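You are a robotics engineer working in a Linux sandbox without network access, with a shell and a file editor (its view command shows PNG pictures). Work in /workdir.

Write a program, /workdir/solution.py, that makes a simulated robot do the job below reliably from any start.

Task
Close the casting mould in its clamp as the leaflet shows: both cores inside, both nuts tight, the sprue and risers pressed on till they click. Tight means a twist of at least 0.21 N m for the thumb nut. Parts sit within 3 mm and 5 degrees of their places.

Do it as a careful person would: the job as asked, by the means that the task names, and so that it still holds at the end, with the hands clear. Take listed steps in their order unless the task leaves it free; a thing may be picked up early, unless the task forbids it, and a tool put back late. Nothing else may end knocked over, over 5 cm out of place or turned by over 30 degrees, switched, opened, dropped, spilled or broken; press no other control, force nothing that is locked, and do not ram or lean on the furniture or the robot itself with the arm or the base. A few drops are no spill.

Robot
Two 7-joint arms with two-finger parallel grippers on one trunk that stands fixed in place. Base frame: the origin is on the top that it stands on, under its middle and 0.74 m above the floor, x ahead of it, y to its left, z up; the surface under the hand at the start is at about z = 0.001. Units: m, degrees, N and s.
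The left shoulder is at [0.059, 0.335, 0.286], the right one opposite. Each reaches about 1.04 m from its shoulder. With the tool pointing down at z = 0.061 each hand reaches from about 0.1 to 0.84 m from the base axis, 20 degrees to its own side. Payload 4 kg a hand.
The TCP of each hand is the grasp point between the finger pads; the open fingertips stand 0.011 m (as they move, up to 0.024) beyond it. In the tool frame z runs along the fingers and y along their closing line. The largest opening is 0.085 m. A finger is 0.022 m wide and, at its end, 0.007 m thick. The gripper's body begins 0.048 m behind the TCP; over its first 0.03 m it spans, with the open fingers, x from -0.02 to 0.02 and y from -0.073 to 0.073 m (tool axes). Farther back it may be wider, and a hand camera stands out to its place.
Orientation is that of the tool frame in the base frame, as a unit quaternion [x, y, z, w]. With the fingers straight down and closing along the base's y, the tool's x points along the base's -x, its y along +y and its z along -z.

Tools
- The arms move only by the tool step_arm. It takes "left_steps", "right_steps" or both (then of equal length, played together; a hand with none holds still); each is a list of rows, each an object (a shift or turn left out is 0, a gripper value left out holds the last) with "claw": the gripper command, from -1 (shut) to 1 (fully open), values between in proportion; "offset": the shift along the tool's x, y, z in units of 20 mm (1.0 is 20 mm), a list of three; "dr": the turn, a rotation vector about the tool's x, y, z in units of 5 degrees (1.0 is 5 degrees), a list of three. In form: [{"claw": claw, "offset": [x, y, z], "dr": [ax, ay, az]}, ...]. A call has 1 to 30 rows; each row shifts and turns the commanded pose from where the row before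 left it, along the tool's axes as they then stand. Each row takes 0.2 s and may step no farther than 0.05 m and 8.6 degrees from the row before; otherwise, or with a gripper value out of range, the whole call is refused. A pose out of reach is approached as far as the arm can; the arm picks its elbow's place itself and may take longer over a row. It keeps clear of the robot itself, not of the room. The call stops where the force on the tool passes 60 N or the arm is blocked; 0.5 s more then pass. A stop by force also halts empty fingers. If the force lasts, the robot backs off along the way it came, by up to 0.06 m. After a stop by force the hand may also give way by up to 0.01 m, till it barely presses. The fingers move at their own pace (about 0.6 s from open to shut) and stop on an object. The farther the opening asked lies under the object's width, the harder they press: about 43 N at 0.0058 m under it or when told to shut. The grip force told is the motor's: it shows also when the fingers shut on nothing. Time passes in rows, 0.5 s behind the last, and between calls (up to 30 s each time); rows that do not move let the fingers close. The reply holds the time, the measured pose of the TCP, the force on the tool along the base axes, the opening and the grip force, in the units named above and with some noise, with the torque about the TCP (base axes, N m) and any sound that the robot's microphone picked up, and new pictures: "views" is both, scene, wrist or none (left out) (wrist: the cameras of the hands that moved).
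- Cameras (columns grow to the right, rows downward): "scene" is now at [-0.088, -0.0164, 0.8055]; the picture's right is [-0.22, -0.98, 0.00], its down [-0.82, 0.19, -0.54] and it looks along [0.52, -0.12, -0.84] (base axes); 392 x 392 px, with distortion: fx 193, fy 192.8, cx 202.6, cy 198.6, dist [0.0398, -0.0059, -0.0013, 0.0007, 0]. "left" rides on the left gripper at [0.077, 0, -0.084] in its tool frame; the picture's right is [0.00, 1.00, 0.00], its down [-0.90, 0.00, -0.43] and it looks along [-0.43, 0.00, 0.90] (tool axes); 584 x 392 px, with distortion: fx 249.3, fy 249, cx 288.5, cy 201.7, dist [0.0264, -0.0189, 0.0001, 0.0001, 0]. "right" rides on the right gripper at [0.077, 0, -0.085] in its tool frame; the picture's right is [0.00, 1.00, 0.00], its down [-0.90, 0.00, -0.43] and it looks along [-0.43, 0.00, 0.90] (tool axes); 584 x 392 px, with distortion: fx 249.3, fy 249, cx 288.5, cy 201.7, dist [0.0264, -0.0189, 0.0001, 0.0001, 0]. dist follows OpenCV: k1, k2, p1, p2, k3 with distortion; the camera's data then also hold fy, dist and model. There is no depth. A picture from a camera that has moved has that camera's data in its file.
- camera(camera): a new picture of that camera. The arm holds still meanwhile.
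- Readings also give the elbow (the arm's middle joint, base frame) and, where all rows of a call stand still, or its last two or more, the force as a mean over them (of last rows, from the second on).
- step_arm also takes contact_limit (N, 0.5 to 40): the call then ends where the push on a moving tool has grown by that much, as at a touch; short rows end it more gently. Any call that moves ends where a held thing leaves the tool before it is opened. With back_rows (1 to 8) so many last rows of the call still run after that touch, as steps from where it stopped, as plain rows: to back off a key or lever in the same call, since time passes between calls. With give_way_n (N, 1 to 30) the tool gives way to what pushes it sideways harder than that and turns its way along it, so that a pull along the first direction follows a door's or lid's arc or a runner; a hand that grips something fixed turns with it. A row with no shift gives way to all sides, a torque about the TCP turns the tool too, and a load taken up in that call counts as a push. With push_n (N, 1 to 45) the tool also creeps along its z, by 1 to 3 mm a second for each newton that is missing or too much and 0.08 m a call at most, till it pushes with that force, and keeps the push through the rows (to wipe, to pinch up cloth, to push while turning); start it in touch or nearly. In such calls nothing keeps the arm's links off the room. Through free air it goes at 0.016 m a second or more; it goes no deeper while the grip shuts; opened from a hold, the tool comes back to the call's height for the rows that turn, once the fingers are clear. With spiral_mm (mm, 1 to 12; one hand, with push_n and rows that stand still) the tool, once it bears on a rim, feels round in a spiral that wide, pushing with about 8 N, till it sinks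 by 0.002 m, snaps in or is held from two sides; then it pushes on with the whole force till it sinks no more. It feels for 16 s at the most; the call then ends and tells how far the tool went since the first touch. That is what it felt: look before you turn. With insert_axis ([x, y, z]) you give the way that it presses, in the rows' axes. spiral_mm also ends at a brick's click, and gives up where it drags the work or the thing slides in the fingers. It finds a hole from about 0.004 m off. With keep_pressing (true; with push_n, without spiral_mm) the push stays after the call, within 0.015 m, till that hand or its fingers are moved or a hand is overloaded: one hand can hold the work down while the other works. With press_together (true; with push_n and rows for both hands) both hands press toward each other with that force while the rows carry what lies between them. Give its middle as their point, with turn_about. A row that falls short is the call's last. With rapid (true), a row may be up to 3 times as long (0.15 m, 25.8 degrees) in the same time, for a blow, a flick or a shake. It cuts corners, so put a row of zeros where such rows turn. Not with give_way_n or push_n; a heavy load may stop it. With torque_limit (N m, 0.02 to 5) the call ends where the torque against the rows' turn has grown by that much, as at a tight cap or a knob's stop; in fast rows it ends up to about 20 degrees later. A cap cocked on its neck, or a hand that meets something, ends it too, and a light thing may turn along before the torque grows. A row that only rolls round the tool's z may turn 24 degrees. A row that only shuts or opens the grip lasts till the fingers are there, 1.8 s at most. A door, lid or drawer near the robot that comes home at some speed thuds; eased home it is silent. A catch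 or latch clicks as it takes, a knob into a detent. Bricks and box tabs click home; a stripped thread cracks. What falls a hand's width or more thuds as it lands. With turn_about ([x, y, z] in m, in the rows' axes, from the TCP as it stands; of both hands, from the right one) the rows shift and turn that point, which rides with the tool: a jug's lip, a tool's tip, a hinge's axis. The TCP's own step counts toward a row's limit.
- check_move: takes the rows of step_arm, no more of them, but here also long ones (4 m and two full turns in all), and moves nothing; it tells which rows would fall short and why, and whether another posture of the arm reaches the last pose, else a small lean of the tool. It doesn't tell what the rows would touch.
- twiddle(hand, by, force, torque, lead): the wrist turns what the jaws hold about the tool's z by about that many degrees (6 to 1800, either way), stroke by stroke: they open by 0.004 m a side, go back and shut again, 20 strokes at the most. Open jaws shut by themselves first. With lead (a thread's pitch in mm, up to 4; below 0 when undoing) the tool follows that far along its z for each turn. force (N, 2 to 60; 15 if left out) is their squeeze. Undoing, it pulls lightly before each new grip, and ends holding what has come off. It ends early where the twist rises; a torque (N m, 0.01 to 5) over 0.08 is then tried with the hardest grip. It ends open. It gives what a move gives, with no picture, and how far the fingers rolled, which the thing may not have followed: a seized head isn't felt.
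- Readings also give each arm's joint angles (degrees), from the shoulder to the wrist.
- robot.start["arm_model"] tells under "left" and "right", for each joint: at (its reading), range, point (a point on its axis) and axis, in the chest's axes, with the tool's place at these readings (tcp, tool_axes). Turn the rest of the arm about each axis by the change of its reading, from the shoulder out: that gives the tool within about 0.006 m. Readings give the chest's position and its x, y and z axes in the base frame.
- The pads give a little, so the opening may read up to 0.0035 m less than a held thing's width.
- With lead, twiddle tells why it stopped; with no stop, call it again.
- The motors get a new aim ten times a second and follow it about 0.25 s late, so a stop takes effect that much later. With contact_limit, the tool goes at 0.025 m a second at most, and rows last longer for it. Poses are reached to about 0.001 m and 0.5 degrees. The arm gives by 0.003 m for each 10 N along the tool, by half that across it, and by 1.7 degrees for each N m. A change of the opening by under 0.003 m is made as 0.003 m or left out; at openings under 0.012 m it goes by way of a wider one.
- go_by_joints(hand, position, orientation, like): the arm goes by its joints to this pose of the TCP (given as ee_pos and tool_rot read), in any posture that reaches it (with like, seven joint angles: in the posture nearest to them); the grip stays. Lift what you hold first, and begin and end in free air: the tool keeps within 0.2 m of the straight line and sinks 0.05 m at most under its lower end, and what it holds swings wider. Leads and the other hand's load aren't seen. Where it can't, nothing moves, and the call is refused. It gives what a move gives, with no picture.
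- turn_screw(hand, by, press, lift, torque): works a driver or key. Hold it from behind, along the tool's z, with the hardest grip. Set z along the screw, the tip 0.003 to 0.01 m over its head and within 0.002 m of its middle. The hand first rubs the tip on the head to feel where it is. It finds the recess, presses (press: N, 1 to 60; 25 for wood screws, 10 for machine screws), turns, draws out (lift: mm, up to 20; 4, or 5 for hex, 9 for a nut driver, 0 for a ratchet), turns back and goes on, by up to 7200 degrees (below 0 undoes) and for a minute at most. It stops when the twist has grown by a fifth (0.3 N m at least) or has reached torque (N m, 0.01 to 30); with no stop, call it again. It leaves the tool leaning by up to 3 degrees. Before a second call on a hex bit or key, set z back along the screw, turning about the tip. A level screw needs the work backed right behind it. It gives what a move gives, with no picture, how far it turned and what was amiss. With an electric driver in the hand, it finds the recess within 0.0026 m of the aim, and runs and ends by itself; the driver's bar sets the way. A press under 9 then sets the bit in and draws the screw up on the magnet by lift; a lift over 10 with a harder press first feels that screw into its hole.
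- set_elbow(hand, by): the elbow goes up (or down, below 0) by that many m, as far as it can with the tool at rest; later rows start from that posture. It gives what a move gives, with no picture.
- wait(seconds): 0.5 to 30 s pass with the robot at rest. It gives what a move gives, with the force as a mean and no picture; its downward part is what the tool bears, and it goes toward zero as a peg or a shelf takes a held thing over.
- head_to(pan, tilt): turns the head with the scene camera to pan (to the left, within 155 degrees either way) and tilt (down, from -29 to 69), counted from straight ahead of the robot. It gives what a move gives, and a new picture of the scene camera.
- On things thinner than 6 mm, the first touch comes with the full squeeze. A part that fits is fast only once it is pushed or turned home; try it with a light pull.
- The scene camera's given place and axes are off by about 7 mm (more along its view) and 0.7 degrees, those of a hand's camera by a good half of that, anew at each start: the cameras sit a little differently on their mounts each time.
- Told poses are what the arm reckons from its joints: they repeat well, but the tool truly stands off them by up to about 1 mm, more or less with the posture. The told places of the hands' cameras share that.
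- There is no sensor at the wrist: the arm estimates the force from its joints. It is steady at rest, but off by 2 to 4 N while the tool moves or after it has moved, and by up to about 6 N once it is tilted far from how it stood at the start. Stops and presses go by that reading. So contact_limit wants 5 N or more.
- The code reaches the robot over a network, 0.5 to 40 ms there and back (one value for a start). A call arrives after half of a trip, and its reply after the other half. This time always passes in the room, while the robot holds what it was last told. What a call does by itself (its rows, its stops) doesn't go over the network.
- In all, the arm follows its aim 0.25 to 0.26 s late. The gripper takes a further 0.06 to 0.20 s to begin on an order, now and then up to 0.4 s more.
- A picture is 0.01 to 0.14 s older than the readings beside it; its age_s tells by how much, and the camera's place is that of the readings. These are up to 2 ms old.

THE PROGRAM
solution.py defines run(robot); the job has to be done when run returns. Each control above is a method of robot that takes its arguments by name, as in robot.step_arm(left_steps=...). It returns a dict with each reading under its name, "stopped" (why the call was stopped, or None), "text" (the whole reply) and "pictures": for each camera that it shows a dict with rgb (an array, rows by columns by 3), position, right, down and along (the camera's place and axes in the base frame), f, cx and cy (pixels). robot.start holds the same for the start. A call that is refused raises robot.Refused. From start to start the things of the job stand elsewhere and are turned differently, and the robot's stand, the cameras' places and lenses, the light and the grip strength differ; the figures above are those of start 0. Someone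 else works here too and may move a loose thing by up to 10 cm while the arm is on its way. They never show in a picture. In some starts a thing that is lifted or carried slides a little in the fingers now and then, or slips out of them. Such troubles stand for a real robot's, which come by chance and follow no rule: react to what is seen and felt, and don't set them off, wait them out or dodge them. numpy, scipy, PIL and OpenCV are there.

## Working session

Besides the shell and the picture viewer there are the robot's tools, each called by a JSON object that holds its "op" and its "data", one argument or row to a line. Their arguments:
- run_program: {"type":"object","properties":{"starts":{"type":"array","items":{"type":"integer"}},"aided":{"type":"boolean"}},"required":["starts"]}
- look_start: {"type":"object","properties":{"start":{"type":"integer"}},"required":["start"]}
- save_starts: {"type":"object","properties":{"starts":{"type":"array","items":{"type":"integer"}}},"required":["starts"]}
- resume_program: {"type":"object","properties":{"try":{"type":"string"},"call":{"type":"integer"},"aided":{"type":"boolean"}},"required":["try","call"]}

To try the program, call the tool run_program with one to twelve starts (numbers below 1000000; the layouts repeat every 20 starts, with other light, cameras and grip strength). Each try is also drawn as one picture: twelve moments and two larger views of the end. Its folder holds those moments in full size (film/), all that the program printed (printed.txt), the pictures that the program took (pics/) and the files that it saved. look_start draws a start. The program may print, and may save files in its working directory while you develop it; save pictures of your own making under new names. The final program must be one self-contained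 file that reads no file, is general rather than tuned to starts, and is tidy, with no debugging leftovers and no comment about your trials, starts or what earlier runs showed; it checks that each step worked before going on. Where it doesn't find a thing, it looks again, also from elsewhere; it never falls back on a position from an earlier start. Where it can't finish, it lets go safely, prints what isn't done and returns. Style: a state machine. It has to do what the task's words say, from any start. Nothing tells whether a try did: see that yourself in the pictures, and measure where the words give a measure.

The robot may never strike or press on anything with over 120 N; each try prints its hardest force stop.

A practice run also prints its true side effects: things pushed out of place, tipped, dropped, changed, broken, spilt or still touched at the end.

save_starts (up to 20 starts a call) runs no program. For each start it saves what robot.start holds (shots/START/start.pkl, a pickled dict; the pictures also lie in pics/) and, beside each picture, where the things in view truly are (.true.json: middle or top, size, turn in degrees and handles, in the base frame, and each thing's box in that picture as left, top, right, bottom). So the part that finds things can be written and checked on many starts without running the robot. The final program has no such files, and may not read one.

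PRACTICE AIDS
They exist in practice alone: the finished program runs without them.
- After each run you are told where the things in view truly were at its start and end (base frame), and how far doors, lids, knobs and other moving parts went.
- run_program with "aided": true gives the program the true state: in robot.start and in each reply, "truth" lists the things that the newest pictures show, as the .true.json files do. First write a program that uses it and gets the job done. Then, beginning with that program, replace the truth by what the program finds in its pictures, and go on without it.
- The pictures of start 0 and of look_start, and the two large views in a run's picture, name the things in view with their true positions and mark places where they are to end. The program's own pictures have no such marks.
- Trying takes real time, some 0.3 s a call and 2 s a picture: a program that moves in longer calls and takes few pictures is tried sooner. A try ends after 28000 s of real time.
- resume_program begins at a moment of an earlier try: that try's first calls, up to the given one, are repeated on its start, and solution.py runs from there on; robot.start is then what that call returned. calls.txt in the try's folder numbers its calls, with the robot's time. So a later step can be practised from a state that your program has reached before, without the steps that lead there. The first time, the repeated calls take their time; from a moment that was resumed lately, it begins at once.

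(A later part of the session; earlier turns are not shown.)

```bash
cd /workdir; cat dev/s10_geom.py dev/s20_parts.py
```

```text
from copy import copy
from dataclasses import dataclass, replace
from functools import lru_cache
from itertools import product

import cv2
import numpy as np
from scipy.spatial.transform import Rotation

MM = 0.001
UP = np.array([0.0, 0.0, 1.0])


# ---------------------------------------------------------------- geometry

def frame(position=(0, 0, 0), yaw=0.0, pitch=0.0, roll=0.0):
    """A rigid transform: a shift, then turns in degrees about z, y and x."""
    out = np.eye(4)
    out[:3, :3] = Rotation.from_euler("ZYX", [yaw, pitch, roll], degrees=True).as_matrix()
    out[:3, 3] = position
    return out


def nudge(x):
    """The transform for a shift (m) and a rotation vector (degrees)."""
    out = np.eye(4)
    out[:3, :3] = cv2.Rodrigues(np.radians(np.asarray(x[3:6], float)))[0]
    out[:3, 3] = x[:3]
    return out


def inv(pose):
    out = np.eye(4)
    out[:3, :3] = pose[:3, :3].T
    out[:3, 3] = -pose[:3, :3].T @ pose[:3, 3]
    return out


def apply(pose, points):
    return np.asarray(points, float) @ pose[:3, :3].T + pose[:3, 3]


def shifted(pose, shift):
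    """The pose moved along the base axes."""
    out = pose.copy()
    out[:3, 3] += shift
    return out


def unit(v):
    return v / np.maximum(np.linalg.norm(v, axis=-1, keepdims=True), 1e-12)


def turn_between(a, b):
    """Rotation vector in degrees, in a's axes, that turns pose a into pose b."""
    return Rotation.from_matrix(a[:3, :3].T @ b[:3, :3]).as_rotvec(degrees=True)


def heading(pose, axis=0):
    return float(np.degrees(np.arctan2(pose[1, axis], pose[0, axis])))


def lean(pose):
    """Angle in degrees between the pose's z and the vertical."""
    return float(np.degrees(np.arccos(np.clip(pose[2, 2], -1, 1))))


def wrap(angle, period=360.0):
    return (angle + period / 2) % period - period / 2


def rectangle(length, width, x=0.0, y=0.0):
    return np.array([[1, 1], [-1, 1], [-1, -1], [1, -1]]) * [length / 2, width / 2] + [x, y]


def circle(diameter, x=0.0, y=0.0, sides=24):
    a = np.arange(sides) * 2 * np.pi / sides
    return np.c_[np.cos(a), np.sin(a)] * diameter / 2 + [x, y]


class Shape:
    """A part as convex solids and sampled edges. It is built in mm and kept in m."""

    def __init__(self, spacing=2.0):
        self.spacing = spacing
        self.samples = np.zeros((0, 13))  # point, tangent, both face normals, outline only
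        self.solids = []
        self.hulls = []                   # the corners of each solid
        self.skin = np.zeros((0, 3))      # points all over the solids

    def _edge(self, a, b, normal_a, normal_b, outline_only=False):
        length = np.linalg.norm(b - a)
        margin = min(0.8 / length, 0.25) if length > 2 * self.spacing else 0.0
        count = max(1, int(length / self.spacing + 0.37))
        along = margin + (1 - 2 * margin) * (np.arange(count) + 0.5) / count
        rest = np.r_[unit(b - a), normal_a, normal_b, outline_only]
        rows = np.c_[(a + along[:, None] * (b - a)) * MM, np.tile(rest, (count, 1))]
        self.samples = np.vstack([self.samples, rows])

    def solid(self, outline, z0, z1, top=None, edges="foot side top"):
        """A prism over the outline, or a frustum if the top outline differs."""
        low = np.c_[outline, np.full(len(outline), z0)]
        high = np.c_[outline if top is None else top, np.full(len(outline), z1)]
        normals = unit(np.cross(np.roll(low, -1, 0) - low, high - low))
        for i, normal in enumerate(normals):
            j = (i + 1) % len(low)
            if "foot" in edges:
                self._edge(low[i], low[j], normal, -UP)
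            if "top" in edges:
                self._edge(high[i], high[j], normal, UP)
            if "side" in edges:
                self._edge(low[i], high[i], normal, normals[i - 1], len(low) > 4)
        offsets = np.r_[(normals * low).sum(1), z1, -z0] * MM
        self.solids.append((np.vstack([normals, UP, -UP]), offsets))
        self.hulls.append(np.vstack([low, high]) * MM)
        step = 2.5 * self.spacing
        for a, b in ((low, high), (low, low * 0 + low.mean(0)), (high, high * 0 + high.mean(0))):
            for ring in np.linspace(a, b, int(np.linalg.norm(b - a, axis=1).max() / step) + 2):
                count = int(np.linalg.norm(ring - np.roll(ring, 1, 0), axis=1).max() / step) + 1
                points = np.linspace(ring, np.roll(ring, 1, 0), count, endpoint=False)
                self.skin = np.vstack([self.skin, points.reshape(-1, 3) * MM])
        return self

    def rim(self, outline, z, facing=1):
        """The edge of an opening or a mark in a level face."""
        points = np.c_[outline, np.full(len(outline), z)]
        for a, b in zip(points, np.roll(points, -1, 0)):
            self._edge(a, b, facing * UP, facing * UP)
        return self

    def narrowed(self, factor):
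        """The shape as it looks when squeezed along its y."""
        shape = copy(self)
        shape.samples = self.samples * np.r_[1, factor, np.ones(11)]
        shape.solids = [(normals / [1, factor, 1], offsets) for normals, offsets in self.solids]
        return shape

    def holds(self, points):
        """Which points lie well within the shape."""
        return np.any([(points @ normals.T < offsets - MM).all(1) for normals, offsets in self.solids], axis=0)

    def hides(self, points, eye, margin=-0.2 * MM):
        """Which points the shape covers when seen from the eye (all in its own frame)."""
        hidden = np.zeros(len(points), bool)
        for normals, offsets in self.solids:
            start = points @ normals.T - offsets - margin
            end = eye @ normals.T - offsets - margin
            cross = start / np.where(np.abs(start - end) < 1e-12, 1e-12, start - end)
            enter = np.where(start > end, cross, 0).max(1).clip(0)
            leave = np.where(start > end, 1, cross).min(1).clip(None, 1)
            hidden |= enter < leave
        return hidden

    def seen_from(self, eye):
        """Indices of the edge samples that show from the eye."""
        points = self.samples[:, :3]
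        sight = unit(eye - points)
        front_a = (self.samples[:, 6:9] * sight).sum(1) > 0
        front_b = (self.samples[:, 9:12] * sight).sum(1) > 0
        shown = np.where(self.samples[:, 12] > 0, front_a != front_b, front_a | front_b)
        index = np.flatnonzero(shown)
        return index[~self.hides(points[index], eye)]


# ---------------------------------------------------------------- the kit (sizes in mm)

TABLE = 0.002
WIDE = 0.085  # the largest opening of the jaws
DOWN = frame(pitch=180)


@dataclass(eq=False)
class Part:
    name: str
    shape: Shape
    colour: str
    height: float
    width: float = 0.0   # between the jaws
    tips: float = 0.0    # height of the fingertips over the part's foot in a grip from above
    period: float = 180  # it looks the same after this turn about its z; 0 if it is round
    pitches: tuple = (0,)  # the ways it may rest: upright, on its side, upside down
    soft: bool = False

    @property
    def girth(self):
        return max(self.width, 0.6 * self.height)

    @property
    def symmetries(self):
        return [frame(yaw=yaw) for yaw in np.arange(0, 360, self.period or 15)]


def clamp_part():
    shape = Shape().solid(rectangle(164.3, 72.3), 0, 16, edges="top").rim(rectangle(81, 51), 16)
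    for x in (1, -1):
        shape.solid(circle(7.7, 58 * x), 16, 81.3, edges="side top")
        for y in (1, -1):
            shape.rim(circle(8, 73 * x, 27 * y, sides=12), 16.5)
    return Part("clamp", shape, "white", 16 * MM, 72 * MM)


def lower_part():
    shape = Shape().solid(rectangle(80, 50), 0, 24).rim(rectangle(45.8, 33.8), 24)
    for x in (1, -1):
        for y in (1, -1):
            shape.rim(rectangle(10.2, 10.2, 31.5 * x, 15 * y), 24)
    return Part("lower mould half", shape, "pink", 24 * MM, 50 * MM, 9 * MM, soft=True)


def core_part():
    shape = Shape(1.2).solid(rectangle(11, 11), 0, 1, top=rectangle(13, 13), edges="")
    shape.solid(rectangle(13, 13), 1, 22)
    shape.solid(rectangle(13, 13), 22, 23, top=rectangle(11, 11), edges="")
    return Part("core", shape, "white", 23 * MM, 13 * MM, 13.5 * MM, 90, (0, 90))


def upper_part():
    shape = Shape().solid(rectangle(72, 39), 0, 4.5, edges="").solid(rectangle(80, 50), 4.5, 28.5)
    shape.rim(circle(6.6), 28.5).rim(circle(3.1, 27, sides=8), 28.5).rim(circle(3.1, -27, sides=8), 28.5)
    return Part("upper mould half", shape, "blue", 28.5 * MM, 50 * MM, 11 * MM, soft=True)


def bar_part():
    shape = Shape().solid(rectangle(144, 40), 0, 10).solid(circle(8.8), 10, 18)
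    for x in (1, -1):
        shape.rim(circle(9.5, 58 * x), 10).solid(circle(5.9, 27 * x, sides=12), 10, 16.8)
    return Part("clamp bar", shape, "tan", 10 * MM, 40 * MM, 2.5 * MM)


def nut_part():
    knob = circle(29, sides=12) @ frame(yaw=15)[:2, :2]
    shape = Shape(1.5).solid(circle(16), 0, 5, edges="foot side").solid(knob, 5, 16)
    shape.rim(circle(8.1), 16).rim(circle(8.1), 0, facing=-1)
    return Part("thumb nut", shape, "brass", 16 * MM, 28 * MM, 7.5 * MM, 30, (0, 90, 180))


def sprue_part():
    shape = Shape(1.5).solid(circle(20), 0, 10, edges="foot side").solid(circle(29), 10, 40)
    return Part("sprue", shape.rim(circle(23), 40), "yellow", 40 * MM, 29 * MM, 18 * MM, 0, (0, 90, 180))


def riser_part():
    shape = Shape(1.2).solid(circle(15.8), 0, 9).solid(circle(12.5), 9, 34, edges="side top")
    shape.rim(circle(6.2, sides=12), 34).rim(circle(6.2, sides=12), 0, facing=-1)
    return Part("riser", shape, "red", 34 * MM, 12.5 * MM, 18.5 * MM, 0, (0, 93.8, 180))


CLAMP, LOWER, CORE, UPPER = clamp_part(), lower_part(), core_part(), upper_part()
BAR, NUT, SPRUE, RISER = bar_part(), nut_part(), sprue_part(), riser_part()
PLATE = Shape().solid(rectangle(164.3, 72.3), 0, 16, edges="top")


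def fingertip(opening):
    """How far the fingertips stand beyond the TCP."""
    return float(np.sqrt(0.05715 ** 2 - (opening / 2 - 0.0049) ** 2) - 0.0327)


@lru_cache(maxsize=None)
def finger_shape(opening_mm):
    """Both fingers with their links, in the tool frame."""
    shape = Shape(1.5)
    half, tip = opening_mm / 2, fingertip(opening_mm * MM) / MM
    for side in (1, -1):
        shape.solid(rectangle(22, 16, 0, side * (half + 8)), tip - 38, tip,
                    top=rectangle(22, 7.5, 0, side * (half + 3.75)), edges="")
        shape.solid(rectangle(40, 62, 0, side * 41), -70, tip - 36,
                    top=rectangle(38, 29, 0, side * (half + 15.5)), edges="")
    return shape


def fingers(opening):
    return finger_shape(round(opening / MM))


def hand_shape():
    """The wrist, the gripper's body and the cameras, in the tool frame."""
    shape = Shape(4.0).solid(circle(98, sides=8), -350, -78, edges="")
    shape.solid(rectangle(68, 28, 68), -115, -79, edges="").solid(rectangle(30, 40, -44), -115, -78, edges="")
    return shape.solid(rectangle(52, 96, 60), -170, -133, edges="")


HAND = hand_shape()
```

```bash
cd /workdir; cat dev/s30_view.py dev/s35_find.py dev/s40_terrain.py
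```

```text
# ---------------------------------------------------------------- pictures and edge fitting

class View:
    """A picture from a hand's camera, which rides on the tool at the mount, or else where it is told to."""

    def __init__(self, picture, tool, opening, mount=None):
        self.rgb = np.asarray(picture["rgb"])
        self.smooth = cv2.GaussianBlur(self.rgb.astype(np.float32), (0, 0), 0.7)
        self.focal = np.array([picture["f"], picture.get("fy", picture["f"])])
        self.centre = np.array([picture["cx"], picture["cy"]])
        self.dist = np.array(picture.get("dist", np.zeros(5)), float)
        if mount is None:
            u, _, v = np.linalg.svd(np.c_[picture["right"], picture["down"], picture["along"]])
            told = frame(picture["position"])
            told[:3, :3] = u @ v
            mount = inv(tool) @ told
        self.tool, self.mount, self.camera = tool, mount, tool @ mount
        self.covers = [(fingers(opening), tool)]

    @property
    def eye(self):
        return self.camera[:3, 3]

    def pixels(self, local):
        """Pixels of points given in the camera's frame."""
        depth = np.maximum(local[..., 2], 1e-3)
        x, y = (local[..., 0] / depth).clip(-2, 2), (local[..., 1] / depth).clip(-2, 2)
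        k1, k2, p1, p2, k3 = self.dist
        r2 = x * x + y * y
        radial = 1 + r2 * (k1 + r2 * (k2 + r2 * k3))
        bent = np.stack([x * radial + 2 * p1 * x * y + p2 * (r2 + 2 * x * x),
                         y * radial + p1 * (r2 + 2 * y * y) + 2 * p2 * x * y], -1)
        return bent * self.focal + self.centre

    def project(self, points):
        return self.pixels(apply(inv(self.camera), points))

    def inside(self, pixels, border=6):
        size = np.array(self.rgb.shape[1::-1])
        return ((pixels >= border) & (pixels <= size - 1 - border)).all(-1)

    def shows(self, points, covers=()):
        """Which points lie in the picture and behind neither the fingers nor the covers."""
        local = apply(inv(self.camera), points)
        shown = self.inside(self.pixels(local)) & (local[:, 2] > 0.02)
        for shape, pose in [*self.covers, *covers]:
            back = inv(pose)
            shown &= ~shape.hides(apply(back, points), apply(back, self.eye), 0.8 * MM)
        return shown

    def colours(self, pixels):
        """The picture sampled at an array of pixels; black outside it."""
        flat = np.resize(pixels.astype(np.float32), (pixels.size // 2000 + 1, 1000, 2))
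        found = cv2.remap(self.smooth, flat, None, cv2.INTER_LINEAR).reshape(-1, 3)
        return found[:pixels.size // 2].reshape(*pixels.shape[:-1], 3)

    def edges_near(self, pixels, normals, reach):
        """For each pixel, the offset along its normal of the likeliest edge, and its strength."""
        offsets = np.arange(-reach - 1.5, reach + 1.6, 0.5)
        lines = pixels[:, None] + offsets[:, None] * normals[:, None]
        sideways = (normals[:, ::-1] * [1, -1])[:, None]
        profile = sum(self.colours(lines + k * sideways) for k in (-1, 0, 1)) / 3
        slope = np.linalg.norm(profile[:, 2:] - profile[:, :-2], axis=2)
        before, here, after = slope[:, :-2], slope[:, 1:-1], slope[:, 2:]
        peaks = np.where((here >= before) & (here > after), here, 0)
        best = np.argmax(np.sqrt(peaks) * np.exp(-0.5 * (offsets[2:-2] / reach) ** 2), axis=1)
        a, b, c = (part[np.arange(len(best)), best] for part in (before, here, after))
        fine = 0.25 * (a - c) / np.minimum(a - 2 * b + c, -1e-6)
        return offsets[2:-2][best] + fine.clip(-0.25, 0.25), peaks[np.arange(len(best)), best]


class Sighting:
    """The edges that one view shows of one shape near an assumed pose."""

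    def __init__(self, view, shape, pose, camera, covers, reach):
        local = inv(camera) @ pose
        index = shape.seen_from(inv(local)[:3, 3])
        index = index[view.shows(apply(view.camera @ local, shape.samples[index, :3]), covers)]
        points, tangents = shape.samples[index, :3], shape.samples[index, 3:6]
        pixels = view.pixels(apply(local, points))
        along = view.pixels(apply(local, points + tangents * MM)) - pixels
        self.view, self.index = view, index
        self.normals = unit(along[:, ::-1] * [1, -1])
        self.found, self.weights = pixels, np.zeros(len(index))
        if len(index):
            offsets, strength = view.edges_near(pixels, self.normals, reach)
            self.found = pixels + offsets[:, None] * self.normals
            self.weights = np.clip((strength - 2) / 10, 0, 1)

    def misses(self, shape, pose, camera):
        pixels = self.view.pixels(apply(inv(camera) @ pose, shape.samples[self.index, :3]))
        return ((pixels - self.found) * self.normals).sum(1)


def fit(model, spread, reaches=(5, 3, 2, 1.5), covers=()):
    """Adjust parameters, from zero, until the model's edges lie on the pictured ones.

    model(x) lists (view, shape, pose, camera); spread is how far each parameter may be off.
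    Returns the parameters and the share of the expected edges that were met.
    """
    spread = np.array(spread, float)
    x, support = np.zeros(len(spread)), 0.0
    for reach in reaches:
        sightings = [Sighting(*item, covers, reach) for item in model(x * spread)]
        weights = np.concatenate([s.weights for s in sightings])
        if len(weights) < 8:
            return x * spread, 0.0

        def misses(at):
            return np.concatenate([s.misses(*item[1:]) for s, item in zip(sightings, model(at * spread))])

        miss = misses(x)
        slopes = np.array([(misses(x + step) - miss) / 1e-3 for step in np.eye(len(x)) * 1e-3]).T
        for scale in np.array([0.8, 0.5, 0.3, 0.3]) * reach:
            trust = weights / (1 + (miss / scale) ** 2) ** 2
            step = -np.linalg.solve(slopes.T * trust @ slopes + np.eye(len(x)), slopes.T @ (trust * miss) + x)
            x, miss = x + step, miss + slopes @ step
        support = float(np.mean(np.minimum(2 * weights, 1) * (np.abs(miss) < 1)))
    return x * spread, support


# ---------------------------------------------------------------- finding things

# Ranges of log(red / green) and log(blue / green), and the least log(brightness) of a lit face.
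COLOURS = {
    "green": [((-0.45, -0.14), (-0.33, -0.05), 3.0)],
    "white": [((-0.08, 0.24), (-0.30, 0.12), 5.05)],
    "blue": [((-0.60, -0.06), (0.06, 0.55), 4.8)],
    "pink": [((0.25, 1.30), (-0.08, 0.35), 4.0)],
    "red": [((0.50, 2.50), (-0.60, 0.00), 3.5)],
    "tan": [((0.12, 0.50), (-0.90, -0.25), 4.3)],
    "yellow": [((0.05, 0.70), (-3.00, -0.55), 3.5)],
    "brass": [((0.05, 0.70), (-3.00, -0.50), 3.5), ((-0.05, 0.15), (-1.00, -0.12), 5.25)],
}
SURE = 0.45  # the support from which a part counts as being there


def tint(colours, name, lit=False):
    """How well each colour goes by the name, from 0 to 1; unless lit, it may lie in shade."""
    red, green, blue = np.moveaxis(np.log(colours + 8), -1, 0)
    best = 0
    for reds, blues, brightness in COLOURS[name]:
        dark = (brightness - (0 if lit else 1.1) - (red + green + blue) / 3) / 0.3
        off = [np.maximum(low - ratio, ratio - high) / 0.08
               for ratio, (low, high) in ((red - green, reds), (blue - green, blues))]
        best = np.maximum(best, (1 - np.maximum(dark, np.maximum(*off))).clip(0, 1))
    return best


@dataclass(eq=False)
class Thing:
    """A part at a pose, and how well the pictures bear that out, from 0 to 1."""
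    part: Part
    pose: np.ndarray
    score: float = 0.0     # strict: tells the part from other things
    support: float = 0.0   # lenient about shade: tells whether a known part is still there

    @property
    def middle(self):
        return apply(self.pose, [0, 0, self.part.height / 2])

    @property
    def upright(self):
        return lean(self.pose) < 45

    @property
    def lying(self):
        return 45 <= lean(self.pose) < 135

    @property
    def aloft(self):
        return bool(self.corners[:, 2].min() > TABLE + 5 * MM)

    @property
    def corners(self):
        return apply(self.pose, np.vstack(self.part.shape.hulls))


def bodies(things, but=None):
    return [(thing.part.shape, thing.pose) for thing in things if thing is not but]


def resting(part, pose):
    """The pose moved so that the part rests on z = 0 with its middle over the origin."""
    thing = Thing(part, pose)
    return shifted(pose, -np.r_[thing.middle[:2], thing.corners[:, 2].min()])


def rests(part):
    """The part's ways to rest, each as its poses all the way round."""
    for pitch in part.pitches:
        lying = pitch % 180 != 0
        step = np.degrees(5 * MM / np.linalg.norm(np.ptp(part.shape.skin, axis=0)))
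        yaws = np.arange(0, 360 if lying else part.period or 1, step)
        yield np.array([frame(yaw=yaw) @ resting(part, frame(pitch=pitch)) for yaw in yaws])


def outline_match(view, part, poses, reach, count=None, covers=None):
    """For each pose, how much of the outline has the part's colour within and another without."""
    samples = part.shape.samples[(part.shape.samples[:, 6:9] != part.shape.samples[:, 9:12]).any(1)]
    if count:
        samples = samples[::len(samples) // count + 1]
    local = inv(view.camera) @ poses
    turn, shift = local[:, :3, :3], local[:, :3, 3]
    eyes = -np.einsum("nji,nj->ni", turn, shift)
    front_a, front_b = (eyes @ samples[:, k:k + 3].T > (samples[:, k:k + 3] * samples[:, :3]).sum(1) for k in (6, 9))
    which, index = np.nonzero(front_a != front_b)
    points, tangents, outward = samples[index, :3], samples[index, 3:6], samples[index, 6:9] + samples[index, 9:12]
    across = unit(np.cross(tangents, points - eyes[which]))
    across *= reach * np.sign((across * outward).sum(1, keepdims=True))
    inner, outer = (view.pixels(np.einsum("nij,nj->ni", turn[which], points + side * across) + shift[which])
                    for side in (-1, 1))
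    within, without = view.colours(inner), view.colours(outer)
    contrast = np.linalg.norm(np.log((within + 8) / (without + 8)), axis=1) / 0.3
    good = tint(within, part.colour) * contrast.clip(0, 1) * (1 - 0.4 * tint(without, part.colour, lit=True))
    shown = view.inside(outer, 0)
    if covers is not None:
        shown &= view.shows(apply(poses[0], points + across), [*covers, (part.shape, poses[0])])
    counted = np.maximum(np.bincount(which, shown, len(poses)), 0.5 * np.bincount(which, minlength=len(poses)))
    return np.bincount(which, good * shown, len(poses)) / counted.clip(1)


def judge(views, thing, support, covers):
    """Score a fitted thing by its edges and colour; little of it in sight counts as nothing."""
    shape, strict, lenient = thing.part.shape, [], []
    points = apply(thing.pose, shape.skin[::len(shape.skin) // 300 + 1])
    points = thing.middle + 0.85 * (points - thing.middle)
    for view in views:
        shown = view.shows(points, covers)
        colours = view.colours(view.project(points[shown]))
        share = tint(colours, thing.part.colour).mean() if shown.mean() > 0.3 else 0.0
        strict.append(min(1, share / 0.9) * outline_match(view, thing.part, thing.pose[None], 2 * MM, covers=covers)[0])
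        lenient.append(min(1, share / 0.3))
    return replace(thing, score=float(support * min(strict)), support=float(support * min(lenient)))


def refine(views, thing, spread, covers=(), reaches=(3, 2, 1.5)):
    """Fit the thing; spread is how far it may be off: sideways, in height (mm), in tilt, in yaw."""
    pivot = frame(thing.middle)
    rest = inv(pivot) @ thing.pose
    side, height, tilt, yaw = spread
    x, support = fit(lambda x: [(view, thing.part.shape, pivot @ nudge(x) @ rest, view.camera) for view in views],
                     [side * MM, side * MM, height * MM, tilt, tilt, yaw], reaches, covers)
    return judge(views, Thing(thing.part, pivot @ nudge(x) @ rest), support, covers)


def grid(x0, x1, y0, y1, step):
    """Points on the table."""
    x, y = np.meshgrid(np.arange(x0, x1, step), np.arange(y0, y1, step), indexing="ij")
    return np.c_[x.ravel(), y.ravel(), np.full(x.size, TABLE)]


def search(view, part, places, covers=()):
    """The likeliest sightings of the part resting at any of the places."""
    found = []
    for poses in rests(part):
        ring = np.c_[circle(0.7 * part.width, sides=6), np.full(6, 2 * Thing(part, poses[0]).middle[2])]
        ring[:, 2] -= part.width / 4 * (lean(poses[0]) % 180 > 1)
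        near = places[tint(view.colours(view.project(places[:, None] + ring)), part.colour, lit=True).mean(1) > 0.4]
        tried = np.repeat(poses[None], len(near), 0)
        tried[:, :, :3, 3] += near[:, None]
        tried = tried.reshape(-1, 4, 4)
        for count, keep in ((20, 15000), (100, 2000)):
            if len(tried) > keep:
                batches = np.array_split(tried, len(tried) // 5000 + 1)
                scores = np.concatenate([outline_match(view, part, some, 3 * MM, count) for some in batches])
                tried = tried[np.argsort(-scores)[:keep]]
        scores = outline_match(view, part, tried, 2.2 * MM) if len(tried) else np.zeros(1)
        for _ in range(5):
            if scores.max() < 0.3:
                break
            best = Thing(part, tried[scores.argmax()])
            thing = refine([view], best, (2, 0.7, 0.3, 5), covers, (4, 2, 1.5))
            if len(poses) > 1 and 0.1 < thing.support < 0.85:
                turned = np.array([shifted(pose, thing.middle - Thing(part, pose).middle) for pose in poses])
                other = Thing(part, turned[outline_match(view, part, turned, MM).argmax()])
                thing = max(thing, refine([view], other, (2, 0.7, 0.3, 5), covers), key=lambda each: each.score)
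            found.append(thing)
            middles = tried[:, :3, 3] + tried[:, :3, 2] * part.height / 2
            scores[np.linalg.norm(middles - best.middle, axis=1) < 0.8 * part.width] = 0
    return found


def distinct(things):
    """The things, best first, without those that take up a better one's room."""
    kept = []
    for thing in sorted(things, key=lambda thing: -thing.score):
        if all(np.linalg.norm((thing.middle - other.middle)[:2]) > (thing.part.girth + other.part.girth) / 2
               for other in kept):
            kept.append(thing)
    return kept


def fit_held(view, part, held, spread, covers, reaches=(3, 2, 1.5)):
    """Fit a held part's pose in the tool frame; spread is in mm and degrees along the tool's axes."""
    def pose(x):
        return slid(held, part, x)

    spread = np.array(spread) * [MM, MM, MM, 1, 1, 1]
    return pose(fit(lambda x: [(view, part.shape, view.tool @ pose(x), view.camera)], spread, reaches, covers)[0])


def slid(held, part, x):
    """A held pose after a shift and a turn between the pads."""
    pads = frame([0, 0, fingertip(part.width) - 6 * MM])
    return pads @ nudge(x) @ inv(pads) @ held


def follow_slide(view, part, held, down, covers):
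    """The pose of a held part that may have slid the way down (in the tool frame) or swung."""
    def merit(pose):
        """Mainly the edges that run across the picture tell of a slide."""
        seen = Sighting(view, part.shape, view.tool @ pose, view.camera, covers, 2)
        met = np.minimum(2 * seen.weights, 1) * (np.abs(seen.misses(part.shape, view.tool @ pose, view.camera)) < 1.2)
        across = seen.normals[:, 1] ** 2 + 0.1
        return met @ across / max(across.sum(), 5)

    slides = np.array([np.r_[down * far * MM, 0, turn, 0] for far in range(-3, 19) for turn in range(-24, 25, 3)])
    starts = np.array([slid(held, part, x) for x in slides])
    tolls = 4 * np.linalg.norm(slides[:, :3], axis=1) + 0.012 * np.abs(slides[:, 4]) + 0.04 * slides.any(1)
    outlines = 0.4 * outline_match(view, part, view.tool @ starts, 1.5 * MM) - tolls
    tried = np.flatnonzero((slides[:, 4] == 0) | (outlines > np.sort(outlines)[-25]))
    best = max(tried, key=lambda index: outlines[index] + merit(starts[index]))
    if not slides[best].any():
        return fit_held(view, part, held, [0.05, 0.05, 0.5, 0.05, 0.1, 0.05], covers)
    return fit_held(view, part, starts[best], [0.15, 0.1, 0.8, 0.1, 0.3 if slides[best, 4] == 0 else 1.5, 0.1], covers)


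def find_mat(view, centre):
    """The edges (near, far, right, left) of the green mat round the centre, in the centre's frame."""
    step = 4 * MM
    points = grid(-0.3, 0.3, -0.4, 0.4, step)
    green = tint(view.colours(view.project(apply(centre, points * [1, 1, 0]))), "green") > 0.6
    patch = cv2.morphologyEx(green.reshape(len(np.unique(points[:, 0])), -1).astype(np.uint8),
                             cv2.MORPH_OPEN, np.ones((3, 3), np.uint8))
    labels = cv2.connectedComponents(patch)[1].ravel()
    around = labels[(np.linalg.norm(points[:, :2], axis=1) < 0.11) & (labels > 0)]
    if not len(around):
        return None
    inside = points[labels == np.bincount(around).argmax()]
    return np.percentile(inside[:, :2], [0.5, 99.5], axis=0).T.ravel() + np.array([-1, 1, -1, 1]) * step / 2


def fit_mount(views, clamp):
    """From views all round the clamp: the camera's pose on the tool, and the clamp's pose."""
    mount = np.eye(4)

    def moved(x):
        return clamp @ nudge([x[6], x[7], 0, 0, 0, x[8]])

    for shape, reaches in ((PLATE, (12, 8, 5, 3)), (CLAMP.shape, (3, 2, 1.5))):
        x, support = fit(lambda x: [(view, shape, moved(x), view.camera @ mount @ nudge(x)) for view in views],
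                         [4 * MM] * 3 + [0.4] * 3 + [5 * MM, 5 * MM, 3], reaches)
        mount, clamp = mount @ nudge(x), moved(x)
    return views[0].mount @ mount, clamp, support


def sits(views, thing, covers):
    """Whether the views show the thing at its pose, well within what the job allows."""
    seen = refine(views, thing, (1.5, 1.5, 1.0, 2), covers, (4, 2, 1.5))
    off = np.linalg.norm(seen.middle - thing.middle)
    return seen.support > SURE and off < 2.3 * MM and lean(seen.pose) < 3.5


# ---------------------------------------------------------------- room to move

class Terrain:
    """How high things stand on the table, in cells of a millimetre."""

    ORIGIN, SIZE = np.array([-0.1, -0.7]), np.array([850, 1400])

    def __init__(self, shapes):
        self.maps = {0: np.full(self.SIZE, TABLE, np.float32)}
        hulls = [apply(pose, hull) for shape, pose in shapes for hull in shape.hulls]
        for hull in sorted(hulls, key=lambda points: points[:, 2].max()):
            corners = np.round((hull[:, :2] - self.ORIGIN) / MM)[:, ::-1].astype(np.int32)
            cv2.fillConvexPoly(self.maps[0], cv2.convexHull(corners), float(hull[:, 2].max()))

    def cells(self, points):
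        return tuple(np.round((points[:, :2] - self.ORIGIN) / MM).astype(int).clip(0, self.SIZE - 1).T)

    def heights(self, points, margin=0):
        """The height of all that lies within margin mm beside each point."""
        if margin not in self.maps:
            disc = cv2.getStructuringElement(cv2.MORPH_ELLIPSE, (2 * margin + 1,) * 2)
            self.maps[margin] = cv2.dilate(self.maps[0], disc)
        return self.maps[margin][self.cells(points)]

    def headroom(self, points, margin):
        return float((points[:, 2] - self.heights(points, margin)).min())

    def space(self, points):
        """How far each point is from anything that stands on the table."""
        bare = (self.maps[0] < TABLE + MM).astype(np.uint8)
        return cv2.distanceTransform(bare, cv2.DIST_L2, 5)[self.cells(points)] * MM

    def tightness(self, tool, opening):
        """A cost for the lack of room round the hand; infinite if it would touch."""
        hand, points = apply(tool, HAND.skin), apply(tool, fingers(opening).skin)
        if self.headroom(hand, 4) < 4 * MM or self.headroom(points, 1) < 0.4 * MM:
            return np.inf
        return 60 * (self.headroom(hand, 8) < 8 * MM) + next(
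            cost for margin, cost in ((8, 0), (4, 15), (2, 50), (1, 150)) if self.headroom(points, margin) >= 0.4 * MM)


def block(x0, x1, y0, y1, height):
    """A box on the table, in m."""
    outline = rectangle(x1 - x0, y1 - y0, (x0 + x1) / 2, (y0 + y1) / 2) / MM
    return Shape(1000).solid(outline, 0, height / MM, edges="")
```

```bash
cd /workdir; cat dev/s50_arm.py dev/s60_plan.py
```

```text
# ---------------------------------------------------------------- arms

class Trouble(Exception):
    """A step did not go as planned."""


def tool_pose(position, yaw, tilt=0.0):
    """The tool pointing down, its camera toward the robot at yaw 0; tilt raises the camera's side."""
    return frame(position, yaw, tilt) @ DOWN


def tool_yaw(pose):
    return heading(pose, 1) - 90


class Arm:
    """One arm with its gripper and camera."""

    WRIST = np.array([0, 0, -0.31])

    def __init__(self, robot, readings, name):
        self.robot, self.readings, self.name = robot, readings, name
        self.side = 1 if name == "left" else -1
        self.shoulder = np.array(readings["chest position"]) + readings["arm_model"][name]["point"][1]
        self.rest = self.above(self.shoulder + [0.25, 0.22 * self.side, 0.08])
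        self.mount = None          # the camera's pose in the tool frame
        self.offset = np.zeros(3)  # makes this arm's readings agree with the other's
        self.clicked = False       # whether a click was heard since this was last cleared

    def read(self, what):
        return self.readings[f"{self.name}_{what}"]

    @property
    def pose(self):
        out = np.eye(4)
        out[:3, :3] = Rotation.from_quat(self.read("tool_rot")).as_matrix()
        out[:3, 3] = self.read("ee_pos") + self.offset
        return out

    def call(self, method, **arguments):
        reply = getattr(self.robot, method)(**arguments)
        self.readings.update(reply)
        self.clicked |= any(sound in str(reply.get("heard")) for sound in ("snap", "click"))
        return reply

    def look(self):
        picture = self.call("camera", camera=self.name)["pictures"][self.name]
        view = View(picture, self.pose, self.read("opening"), self.mount)
        self.mount = view.mount
        return view

    def polar(self, pose):
        """The wrist's level distance and bearing from the shoulder, and the twist.

        The twist is the tool's yaw counted from where its camera faces the shoulder,
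        which the last joint cannot pass.
        """
        x, y, _ = apply(pose, self.WRIST) - self.shoulder
        bearing = np.degrees(np.arctan2(y, x))
        return np.array([np.hypot(x, y), bearing, (tool_yaw(pose) - bearing) % 360])

    def above(self, position, twist=180):
        """The tool pointing down at a position with the given twist."""
        return tool_pose(position, self.polar(tool_pose(position, 0))[1] + twist)

    def strain(self, pose):
        """How awkward a pose is for this arm; infinite if it is not to be tried."""
        radius, bearing, twist = self.polar(pose)
        span = np.linalg.norm(apply(pose, self.WRIST) - self.shoulder)
        freedom = 150 - 2 * (180 - lean(pose))
        if radius < 0.26 or span > 0.71 or abs(twist - 180) > freedom or abs(bearing) > 90:
            return np.inf
        crossing = max(0, -self.side * bearing - 55)
        return 20 * ((twist - 180) / freedom) ** 2 + 30 * ((radius - 0.46) / 0.22) ** 4 + 1.5 * crossing

    def detour(self, start, goal):
        """A cost for how far the wrist has to turn."""
        return abs(self.polar(goal)[2] - self.polar(start)[2]) / 12

    def line(self, start, goal, step=0.035):
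        """Poses from start to goal: the wrist swings round the shoulder and turns the way it can."""
        first, last = self.polar(start), self.polar(goal)
        a, b = frame(yaw=-first[1:].sum()) @ start, frame(yaw=-last[1:].sum()) @ goal
        tilt, change = turn_between(a, b), last - first
        length = np.linalg.norm(goal[:3, 3] - start[:3, 3]) * 1.15
        count = int(max(length / step, (abs(change[1:].sum()) + np.linalg.norm(tilt)) / 8, abs(change[1]) / 4)) + 1
        poses = []
        for share in np.arange(1, count + 1) / count:
            radius, bearing, twist = first + share * change
            pose = frame(yaw=bearing + twist) @ a @ nudge(np.r_[0, 0, 0, tilt * share])
            pose[:3, 3] = self.shoulder + apply(frame(yaw=bearing), [radius, 0, 0]) - pose[:3, :3] @ self.WRIST
            pose[2, 3] = start[2, 3] + share * (goal[2, 3] - start[2, 3])
            poses.append(pose)
        return poses

    def rows(self, poses):
        """The rows that lead from the first pose through the others."""
        return [{"offset": (apply(inv(a), b[:3, 3]) / 0.02).tolist(), "dr": (turn_between(a, b) / 5).tolist()}
                for a, b in zip(poses, poses[1:])]

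    def path(self, goals):
        """Poses from the present one through the goals, pausing at each so that no corner is cut."""
        poses = [self.pose]
        for goal in goals:
            if np.abs(goal - poses[-1]).max() > 1e-4:
                poses += self.line(poses[-1], goal) + [goal]
        return poses

    def can_move(self, goals):
        poses = self.path(goals)
        coarse = poses[:-1:max(3, len(poses) // 28 + 1)] + poses[-1:]
        reply = self.robot.check_move(**{f"{self.name}_steps": self.rows(coarse)})
        return "fall short" not in reply["text"]

    def play(self, rows, **options):
        for first in range(0, len(rows), 30):
            reply = self.call("step_arm", **{f"{self.name}_steps": rows[first:first + 30]}, **options)
            if reply["stopped"]:
                break
        return reply

    def move(self, goals, tolerance=0.006):
        reply = self.play(self.rows(self.path(goals)) or [{}])
        points = [[0, 0, 0], [0.1, 0, -0.06]]
        short = np.linalg.norm(apply(self.pose, points) - apply(goals[-1], points), axis=1).max()
        if reply["stopped"] or short > tolerance:
            raise Trouble(f"the {self.name} arm fell short of its goal ({reply['stopped']})")

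    def lift(self, height, step=0.015, **options):
        """Go straight up, or down if the height is below zero."""
        count = int(abs(height) / step) + 1
        row = {"offset": (self.pose[2, :3] * height / count / 0.02).tolist()}
        return self.play([row] * count + [{}], **options)

    def settle(self, goal, point=(0, 0, 0), tolerance=0.25 * MM, tries=4):
        """Bring a point of the tool to its goal; tiny steps only take effect as part of a hop."""
        for _ in range(tries):
            pose = self.pose
            error, turn = apply(goal, point) - apply(pose, point), turn_between(pose, goal)
            if np.linalg.norm(error[:2]) < tolerance and abs(error[2]) < 0.8 * MM and np.linalg.norm(turn) < 0.45:
                return
            aim = goal
            if np.linalg.norm(error) < 1.2 * MM and np.linalg.norm(turn) < 0.7:
                aim = pose @ nudge(0.7 * np.r_[apply(inv(pose), goal[:3, 3]), turn])
            hop = UP * 3 * MM
            poses = [pose, shifted(pose, hop), *self.line(shifted(pose, hop), shifted(aim, hop), 0.01)]
            self.play(self.rows(poses + [shifted(aim, hop / 2), aim]))

    def grip(self, opening):
        """Drive the jaws to an opening; 0 shuts them with the full squeeze."""
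        self.play([{"claw": float(np.clip(opening / 0.0425 - 1, -1, 1))}])

    def go_home(self):
        """Go to the resting place in the posture that all other moves begin from."""
        if self.pose[2, 3] < self.rest[2, 3] - 0.02:
            self.lift(self.rest[2, 3] - self.pose[2, 3], 0.035)
        self.call("go_by_joints", hand=self.name, position=self.rest[:3, 3].tolist(),
                  orientation=Rotation.from_matrix(self.rest[:3, :3]).as_quat().tolist(),
                  like=[41, 5, 0, 100, 0, 75, 0])


# ---------------------------------------------------------------- planning

@dataclass
class Move:
    """One way to take a thing and put it somewhere."""
    grasp: np.ndarray       # the tool in the part's frame
    width: float            # of the part between the jaws
    cost: float = 0
    opening: float = 0      # of the jaws before they close
    arm: Arm = None
    goal: np.ndarray = None
    into_seat: bool = False


def asides(part):
    """How far a grasp may lie off the part's middle, each with its cost."""
    near, far = (16 * MM, 28 * MM) if part.period == 180 else (3 * MM, 6 * MM)
    return [(0, 0), (near, 20), (-near, 20), (far, 50), (-far, 50)]


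def axial_grasps(part):
    """Grasps along an upright part's axis; they cost more when off centre or shallow."""
    top = UP * (part.tips + fingertip(part.width))
    return [Move(tool_pose(top + UP * higher, turn) @ frame([aside, 0, 0]), part.width, cost + 13 * higher / MM)
            for turn in np.arange(0, 360, part.period or 15) for aside, cost in asides(part)
            for higher in (0, 3.5 * MM)]


def any_grasps(thing):
    """Grasps from above or aslant, across the thing, end to end or corner to corner, however it rests."""
    part, skin, grasps = thing.part, apply(thing.pose, thing.part.shape.skin), []
    waist, low, high = apply(thing.pose, UP * 0.63 * part.height), skin[:, 2].min(), skin[:, 2].max()
    turns = np.arange(0, 360, 15 if thing.lying else 90 if part.period >= 90 else 30)
    for turn, tilt, roll in product(turns, (0, 20, -20, 35, -35), (0, 15, -15)):
        lengthwise, skew = thing.lying and turn % 180 == 0, thing.lying and turn % 90 != 0
        if roll and (part.period or not lengthwise):
            continue
        sunk = np.sin(np.radians(np.abs([tilt, roll]))) @ [11 * MM, part.width / 2 + 8 * MM]
        ends = [(10 * MM, 80), (-10 * MM, 80)] if lengthwise else []
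        for higher, (aside, cost) in product((0, 10 * MM), asides(part) + ends):
            height = max(low + 1.8 * MM + sunk, high - 20 * MM) + higher
            tool = frame([*waist[:2], height], tool_yaw(thing.pose) + turn, tilt, roll) @ DOWN @ frame([aside, 0, 0])
            x, y, z = apply(inv(tool), skin).T
            within, deep = (np.abs(x) < 11 * MM) & (z < 2 * MM), z < -4 * MM
            if not (within & deep).any() or np.ptp(y[within & deep]) < 0.8 * part.width or np.ptp(y[within]) > 0.081:
                continue
            width = np.ptp(y[within])
            if skew and (max(abs(x[y.argmax()]), abs(x[y.argmin()])) > 9 * MM
                         or abs(x[y.argmax()] - x[y.argmin()]) > 0.27 * width):
                continue
            tool = tool @ frame([0, y[within].min() + width / 2, -fingertip(width)])
            cost += 2 * abs(tilt) + 4 * abs(roll) + 4 * higher / MM + 25 * (width > part.width + 2 * MM) + 50 * skew
            grasps.append(Move(inv(thing.pose) @ tool, width, cost))
    return grasps


def leaning_grasp(thing, tilt):
    """A grasp, leaning toward the end that is to come up, for turning the thing by a right angle."""
    yaw = tool_yaw(thing.pose)
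    ahead = frame(yaw=yaw)[:3, 0]
    reach = thing.corners @ ahead
    tips = thing.middle + ahead * (reach.min() + max(0.55 * np.ptp(reach), 11 * MM) - thing.middle @ ahead)
    tips[2] = thing.corners[:, 2].min() + 2.2 * MM + 11 * MM * np.sin(np.radians(tilt))
    tool = tool_pose(tips, yaw, tilt) @ frame([0, 0, -fingertip(thing.part.width)])
    return Move(inv(thing.pose) @ tool, thing.part.width, 2 * abs(tilt - 45))


def cheapest(moves, surcharge, count):
    """So many of the moves, once a surcharge that is slow to work out has been added to their costs."""
    kept = []
    for move in sorted(moves, key=lambda move: move.cost):
        if move.cost == np.inf or len(kept) == count and move.cost > kept[-1].cost:
            break
        move.cost += surcharge(move)
        if move.cost < np.inf:
            kept = sorted(kept + [move], key=lambda move: move.cost)[:count]
    return kept


class Bench:
    """What is known of the table: the mat, the parts that are built up and the loose ones."""

    def __init__(self, arms, clamp, edges):
        self.arms = arms
        self.centre = Bench.square(clamp)
        self.near, self.far, self.right, self.left = edges
        self.built = [Thing(CLAMP, clamp)]
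        self.loose = []
        self.update()

    @staticmethod
    def square(clamp):
        """A frame at the clamp whose x points away from the robot."""
        return frame(clamp[:3, 3], wrap(heading(clamp), 90))

    def update(self, but=None):
        """Map the room that the hands have, leaving out the thing that is to be taken."""
        leaflet = [block(self.far + 0.005 * k, self.far + 0.2, -1, 1, 0.01 * (k + 1)) for k in range(27)]
        other_kits = [block(self.near, self.far, self.left + 0.02, 1, 0.08),
                      block(self.near, self.far, -1, self.right - 0.02, 0.08)]
        column = Shape(1000).solid(circle(110), 0, 300, edges="")
        shapes = bodies(self.built + self.loose, but) + [(shape, self.centre) for shape in leaflet]
        shapes += [(column, frame(foot * [1, 1, 0])) for foot in (0 * UP, *(arm.shoulder for arm in self.arms))]
        self.known = Terrain(shapes)
        self.wary = Terrain(shapes + [(shape, self.centre) for shape in other_kits])

    def beyond_mat(self, points):
        """How far the points go over the mat's sides, toward the other kits."""
        y = apply(inv(self.centre), np.atleast_2d(points))[:, 1]
        return max(0.0, y.max() - self.left, self.right - y.min())

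    def places(self, points):
        """The points raised onto the flat parts that are built up there."""
        flat = Shape()
        flat.hulls = [apply(thing.pose, hull) for thing in self.built for hull in thing.part.shape.hulls
                      if np.ptp(hull[:, 0]) > 0.05]
        return np.c_[points[:, :2], Terrain([(flat, np.eye(4))]).heights(points)]

    def unlikely(self, thing):
        """How much less a sighting counts for lying off the mat, on the mould or within it."""
        skin = apply(thing.pose, thing.part.shape.skin)
        within = np.any([shape.holds(apply(inv(pose), skin)) for shape, pose in bodies(self.built)], axis=0)
        return 4 * self.beyond_mat(thing.middle) + 0.25 * thing.aloft + 2 * within.mean()

    def area(self, margin, step):
        """Points on the mat and so far round it, but not on the leaflet."""
        points = grid(self.near - margin, min(self.far, self.far + margin), self.right - margin, self.left + margin, step)
        return apply(self.centre, points * [1, 1, 0])

    def raised(self, pose, opening, load=None):
        """The pose, lifted as far as it takes to keep the hand and its load well clear."""
        points = np.vstack([fingers(opening).skin, HAND.skin] + ([] if load is None else [load]))
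        return shifted(pose, UP * max(0, 0.012 - self.wary.headroom(apply(pose, points), 10)))

    def route(self, arm, start, goal, opening, load=None):
        """The lowest clear way from start to goal: up, across and down."""
        level = 0.0
        for pose in [start, *arm.line(start, goal, 0.012)]:
            height = self.raised(pose, opening, load)[2, 3]
            level = max(level, height if height > pose[2, 3] else 0)
        return [shifted(pose, UP * max(0, level - pose[2, 3])) for pose in (start, goal)] + [goal]

    def vantages(self, arm, thing, twist):
        """Poses for a close look at the thing: best where nothing hides it and near the twist."""
        def cost(pose):
            eye = (pose @ arm.mount)[:3, 3]
            hidden = [shape.hides(apply(inv(at), thing.corners), apply(inv(at), eye))
                      for shape, at in bodies(self.built + self.loose, thing)]
            return (arm.strain(pose) + abs(wrap(arm.polar(pose)[2] - twist)) / 3
                    + 200 * np.any(hidden, axis=0).mean() + 500 * pose[2, 3])

        poses = [arm.above(thing.middle + UP * 0.07, each) @ frame([-0.045, 0, 0]) for each in range(45, 316, 30)]
        return sorted((self.raised(pose, WIDE) for pose in poses), key=cost)

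    def tightness(self, tool, opening):
        if lean(tool) < 160:
            return self.wary.tightness(tool, opening)
        tips = apply(tool, np.vstack(fingers(opening).hulls[::2]))
        return self.known.tightness(tool, opening) + self.beyond_mat(tips) / MM

    def free_poses(self, thing, rest):
        """The thing resting that way on the roomiest spots of the mat, each with a cost for the way there."""
        spots = self.area(-0.03, 0.025)
        room = self.known.space(spots)
        spots = spots[room > min(0.03 + np.ptp(thing.part.shape.skin, axis=0).max() / 2, room.max() - 5 * MM)]
        turns = [frame(yaw=yaw) @ resting(thing.part, rest) for yaw in range(0, 360, 30)]
        return [(shifted(turn, spot), 100 * np.linalg.norm(spot - thing.middle)) for spot in spots for turn in turns]

    def handy_poses(self, thing, active):
        """Free poses in which the thing, resting as it does, is easy to take up for its next move."""
        rest = frame(pitch=min(thing.part.pitches, key=lambda pitch: abs(pitch - lean(thing.pose))))
        poses = self.free_poses(thing, rest)
        if thing.upright:
            return poses
        grasp = leaning_grasp(Thing(thing.part, poses[0][0]), 45).grasp
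        rated = [(pose, cost + min(3 * arm.strain(pose @ grasp) + 30 * (arm is not active) for arm in self.arms))
                 for pose, cost in poses]
        rated = [(pose, cost + self.wary.tightness(pose @ grasp, thing.part.width + 24 * MM))
                 for pose, cost in rated if cost < np.inf]
        return [(pose, cost) for pose, cost in rated if cost < np.inf]

    def best_moves(self, arm, thing, grasps, goals):
        """The few cheapest moves with room for the hand among the grasps and goals."""
        def at_thing(move):
            tight, move.opening = min((self.tightness(thing.pose @ move.grasp, opening) + extra, opening)
                                      for opening, extra in ((min(move.width + 14 * MM, WIDE), 0),
                                                             (min(move.width + 7 * MM, WIDE), 30)))
            return tight

        def at_goal(move):
            return self.tightness(move.goal @ move.grasp, min(move.width + 9 * MM, WIDE))

        def effort(start, goal):
            return arm.strain(goal) + arm.detour(start, goal)

        picks = [replace(pick, arm=arm, cost=pick.cost + effort(arm.pose, thing.pose @ pick.grasp)) for pick in grasps]
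        picks = cheapest(picks, at_thing, 4000 // max(len(goals), 1) + 1)
        moves = [replace(pick, goal=goal, cost=pick.cost + cost + effort(thing.pose @ pick.grasp, goal @ pick.grasp))
                 for pick in picks for goal, cost in goals]
        return cheapest(moves, at_goal, 5)

    def direct_moves(self, arm, thing, seat):
        """Moves that bring an upright thing into its seat, or turn another one by a right angle."""
        part = thing.part
        if thing.upright:
            if lean(thing.pose) > 15 or thing.aloft:
                return []
            moves = self.best_moves(arm, thing, axial_grasps(part), [(seat @ turn, 0) for turn in part.symmetries])
            return [replace(move, into_seat=True) for move in moves]
        goals, moves = self.free_poses(thing, frame(pitch=0 if thing.lying else part.pitches[1])), []
        for turn in [np.eye(4)] if thing.lying else part.symmetries:
            same = Thing(part, thing.pose @ turn)
            found = self.best_moves(arm, same, [leaning_grasp(same, tilt) for tilt in (45, 35, 55)], goals)
            moves += [replace(move, grasp=turn @ move.grasp, goal=move.goal @ inv(turn)) for move in found]
        return moves

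    def plan(self, thing, seat, active):
        """Yield moves for the thing, best first; after the easy direct ones, also moves to a handier place."""
        def ranked(moves):
            return sorted(moves, key=lambda move: move.cost + 30 * (move.arm is not active))

        self.update(but=thing)
        moves = [] if seat is None else [move for arm in self.arms for move in self.direct_moves(arm, thing, seat)]
        yield from ranked(move for move in moves if move.cost <= 100)
        moves = [move for move in moves if move.cost > 100]
        for arm in self.arms:
            found = self.best_moves(arm, thing, any_grasps(thing), self.handy_poses(thing, arm))
            moves += [replace(move, cost=move.cost + 100) for move in found]
        yield from ranked(moves)

    def feasible(self, thing, move):
        """Whether the arm can go through the whole move from where it is."""
        arm, pick, load = move.arm, thing.pose @ move.grasp, apply(inv(move.grasp), thing.part.shape.skin)
        return arm.can_move(self.route(arm, arm.pose, pick, move.opening)
                            + self.route(arm, pick, move.goal @ move.grasp, move.width, load))
```

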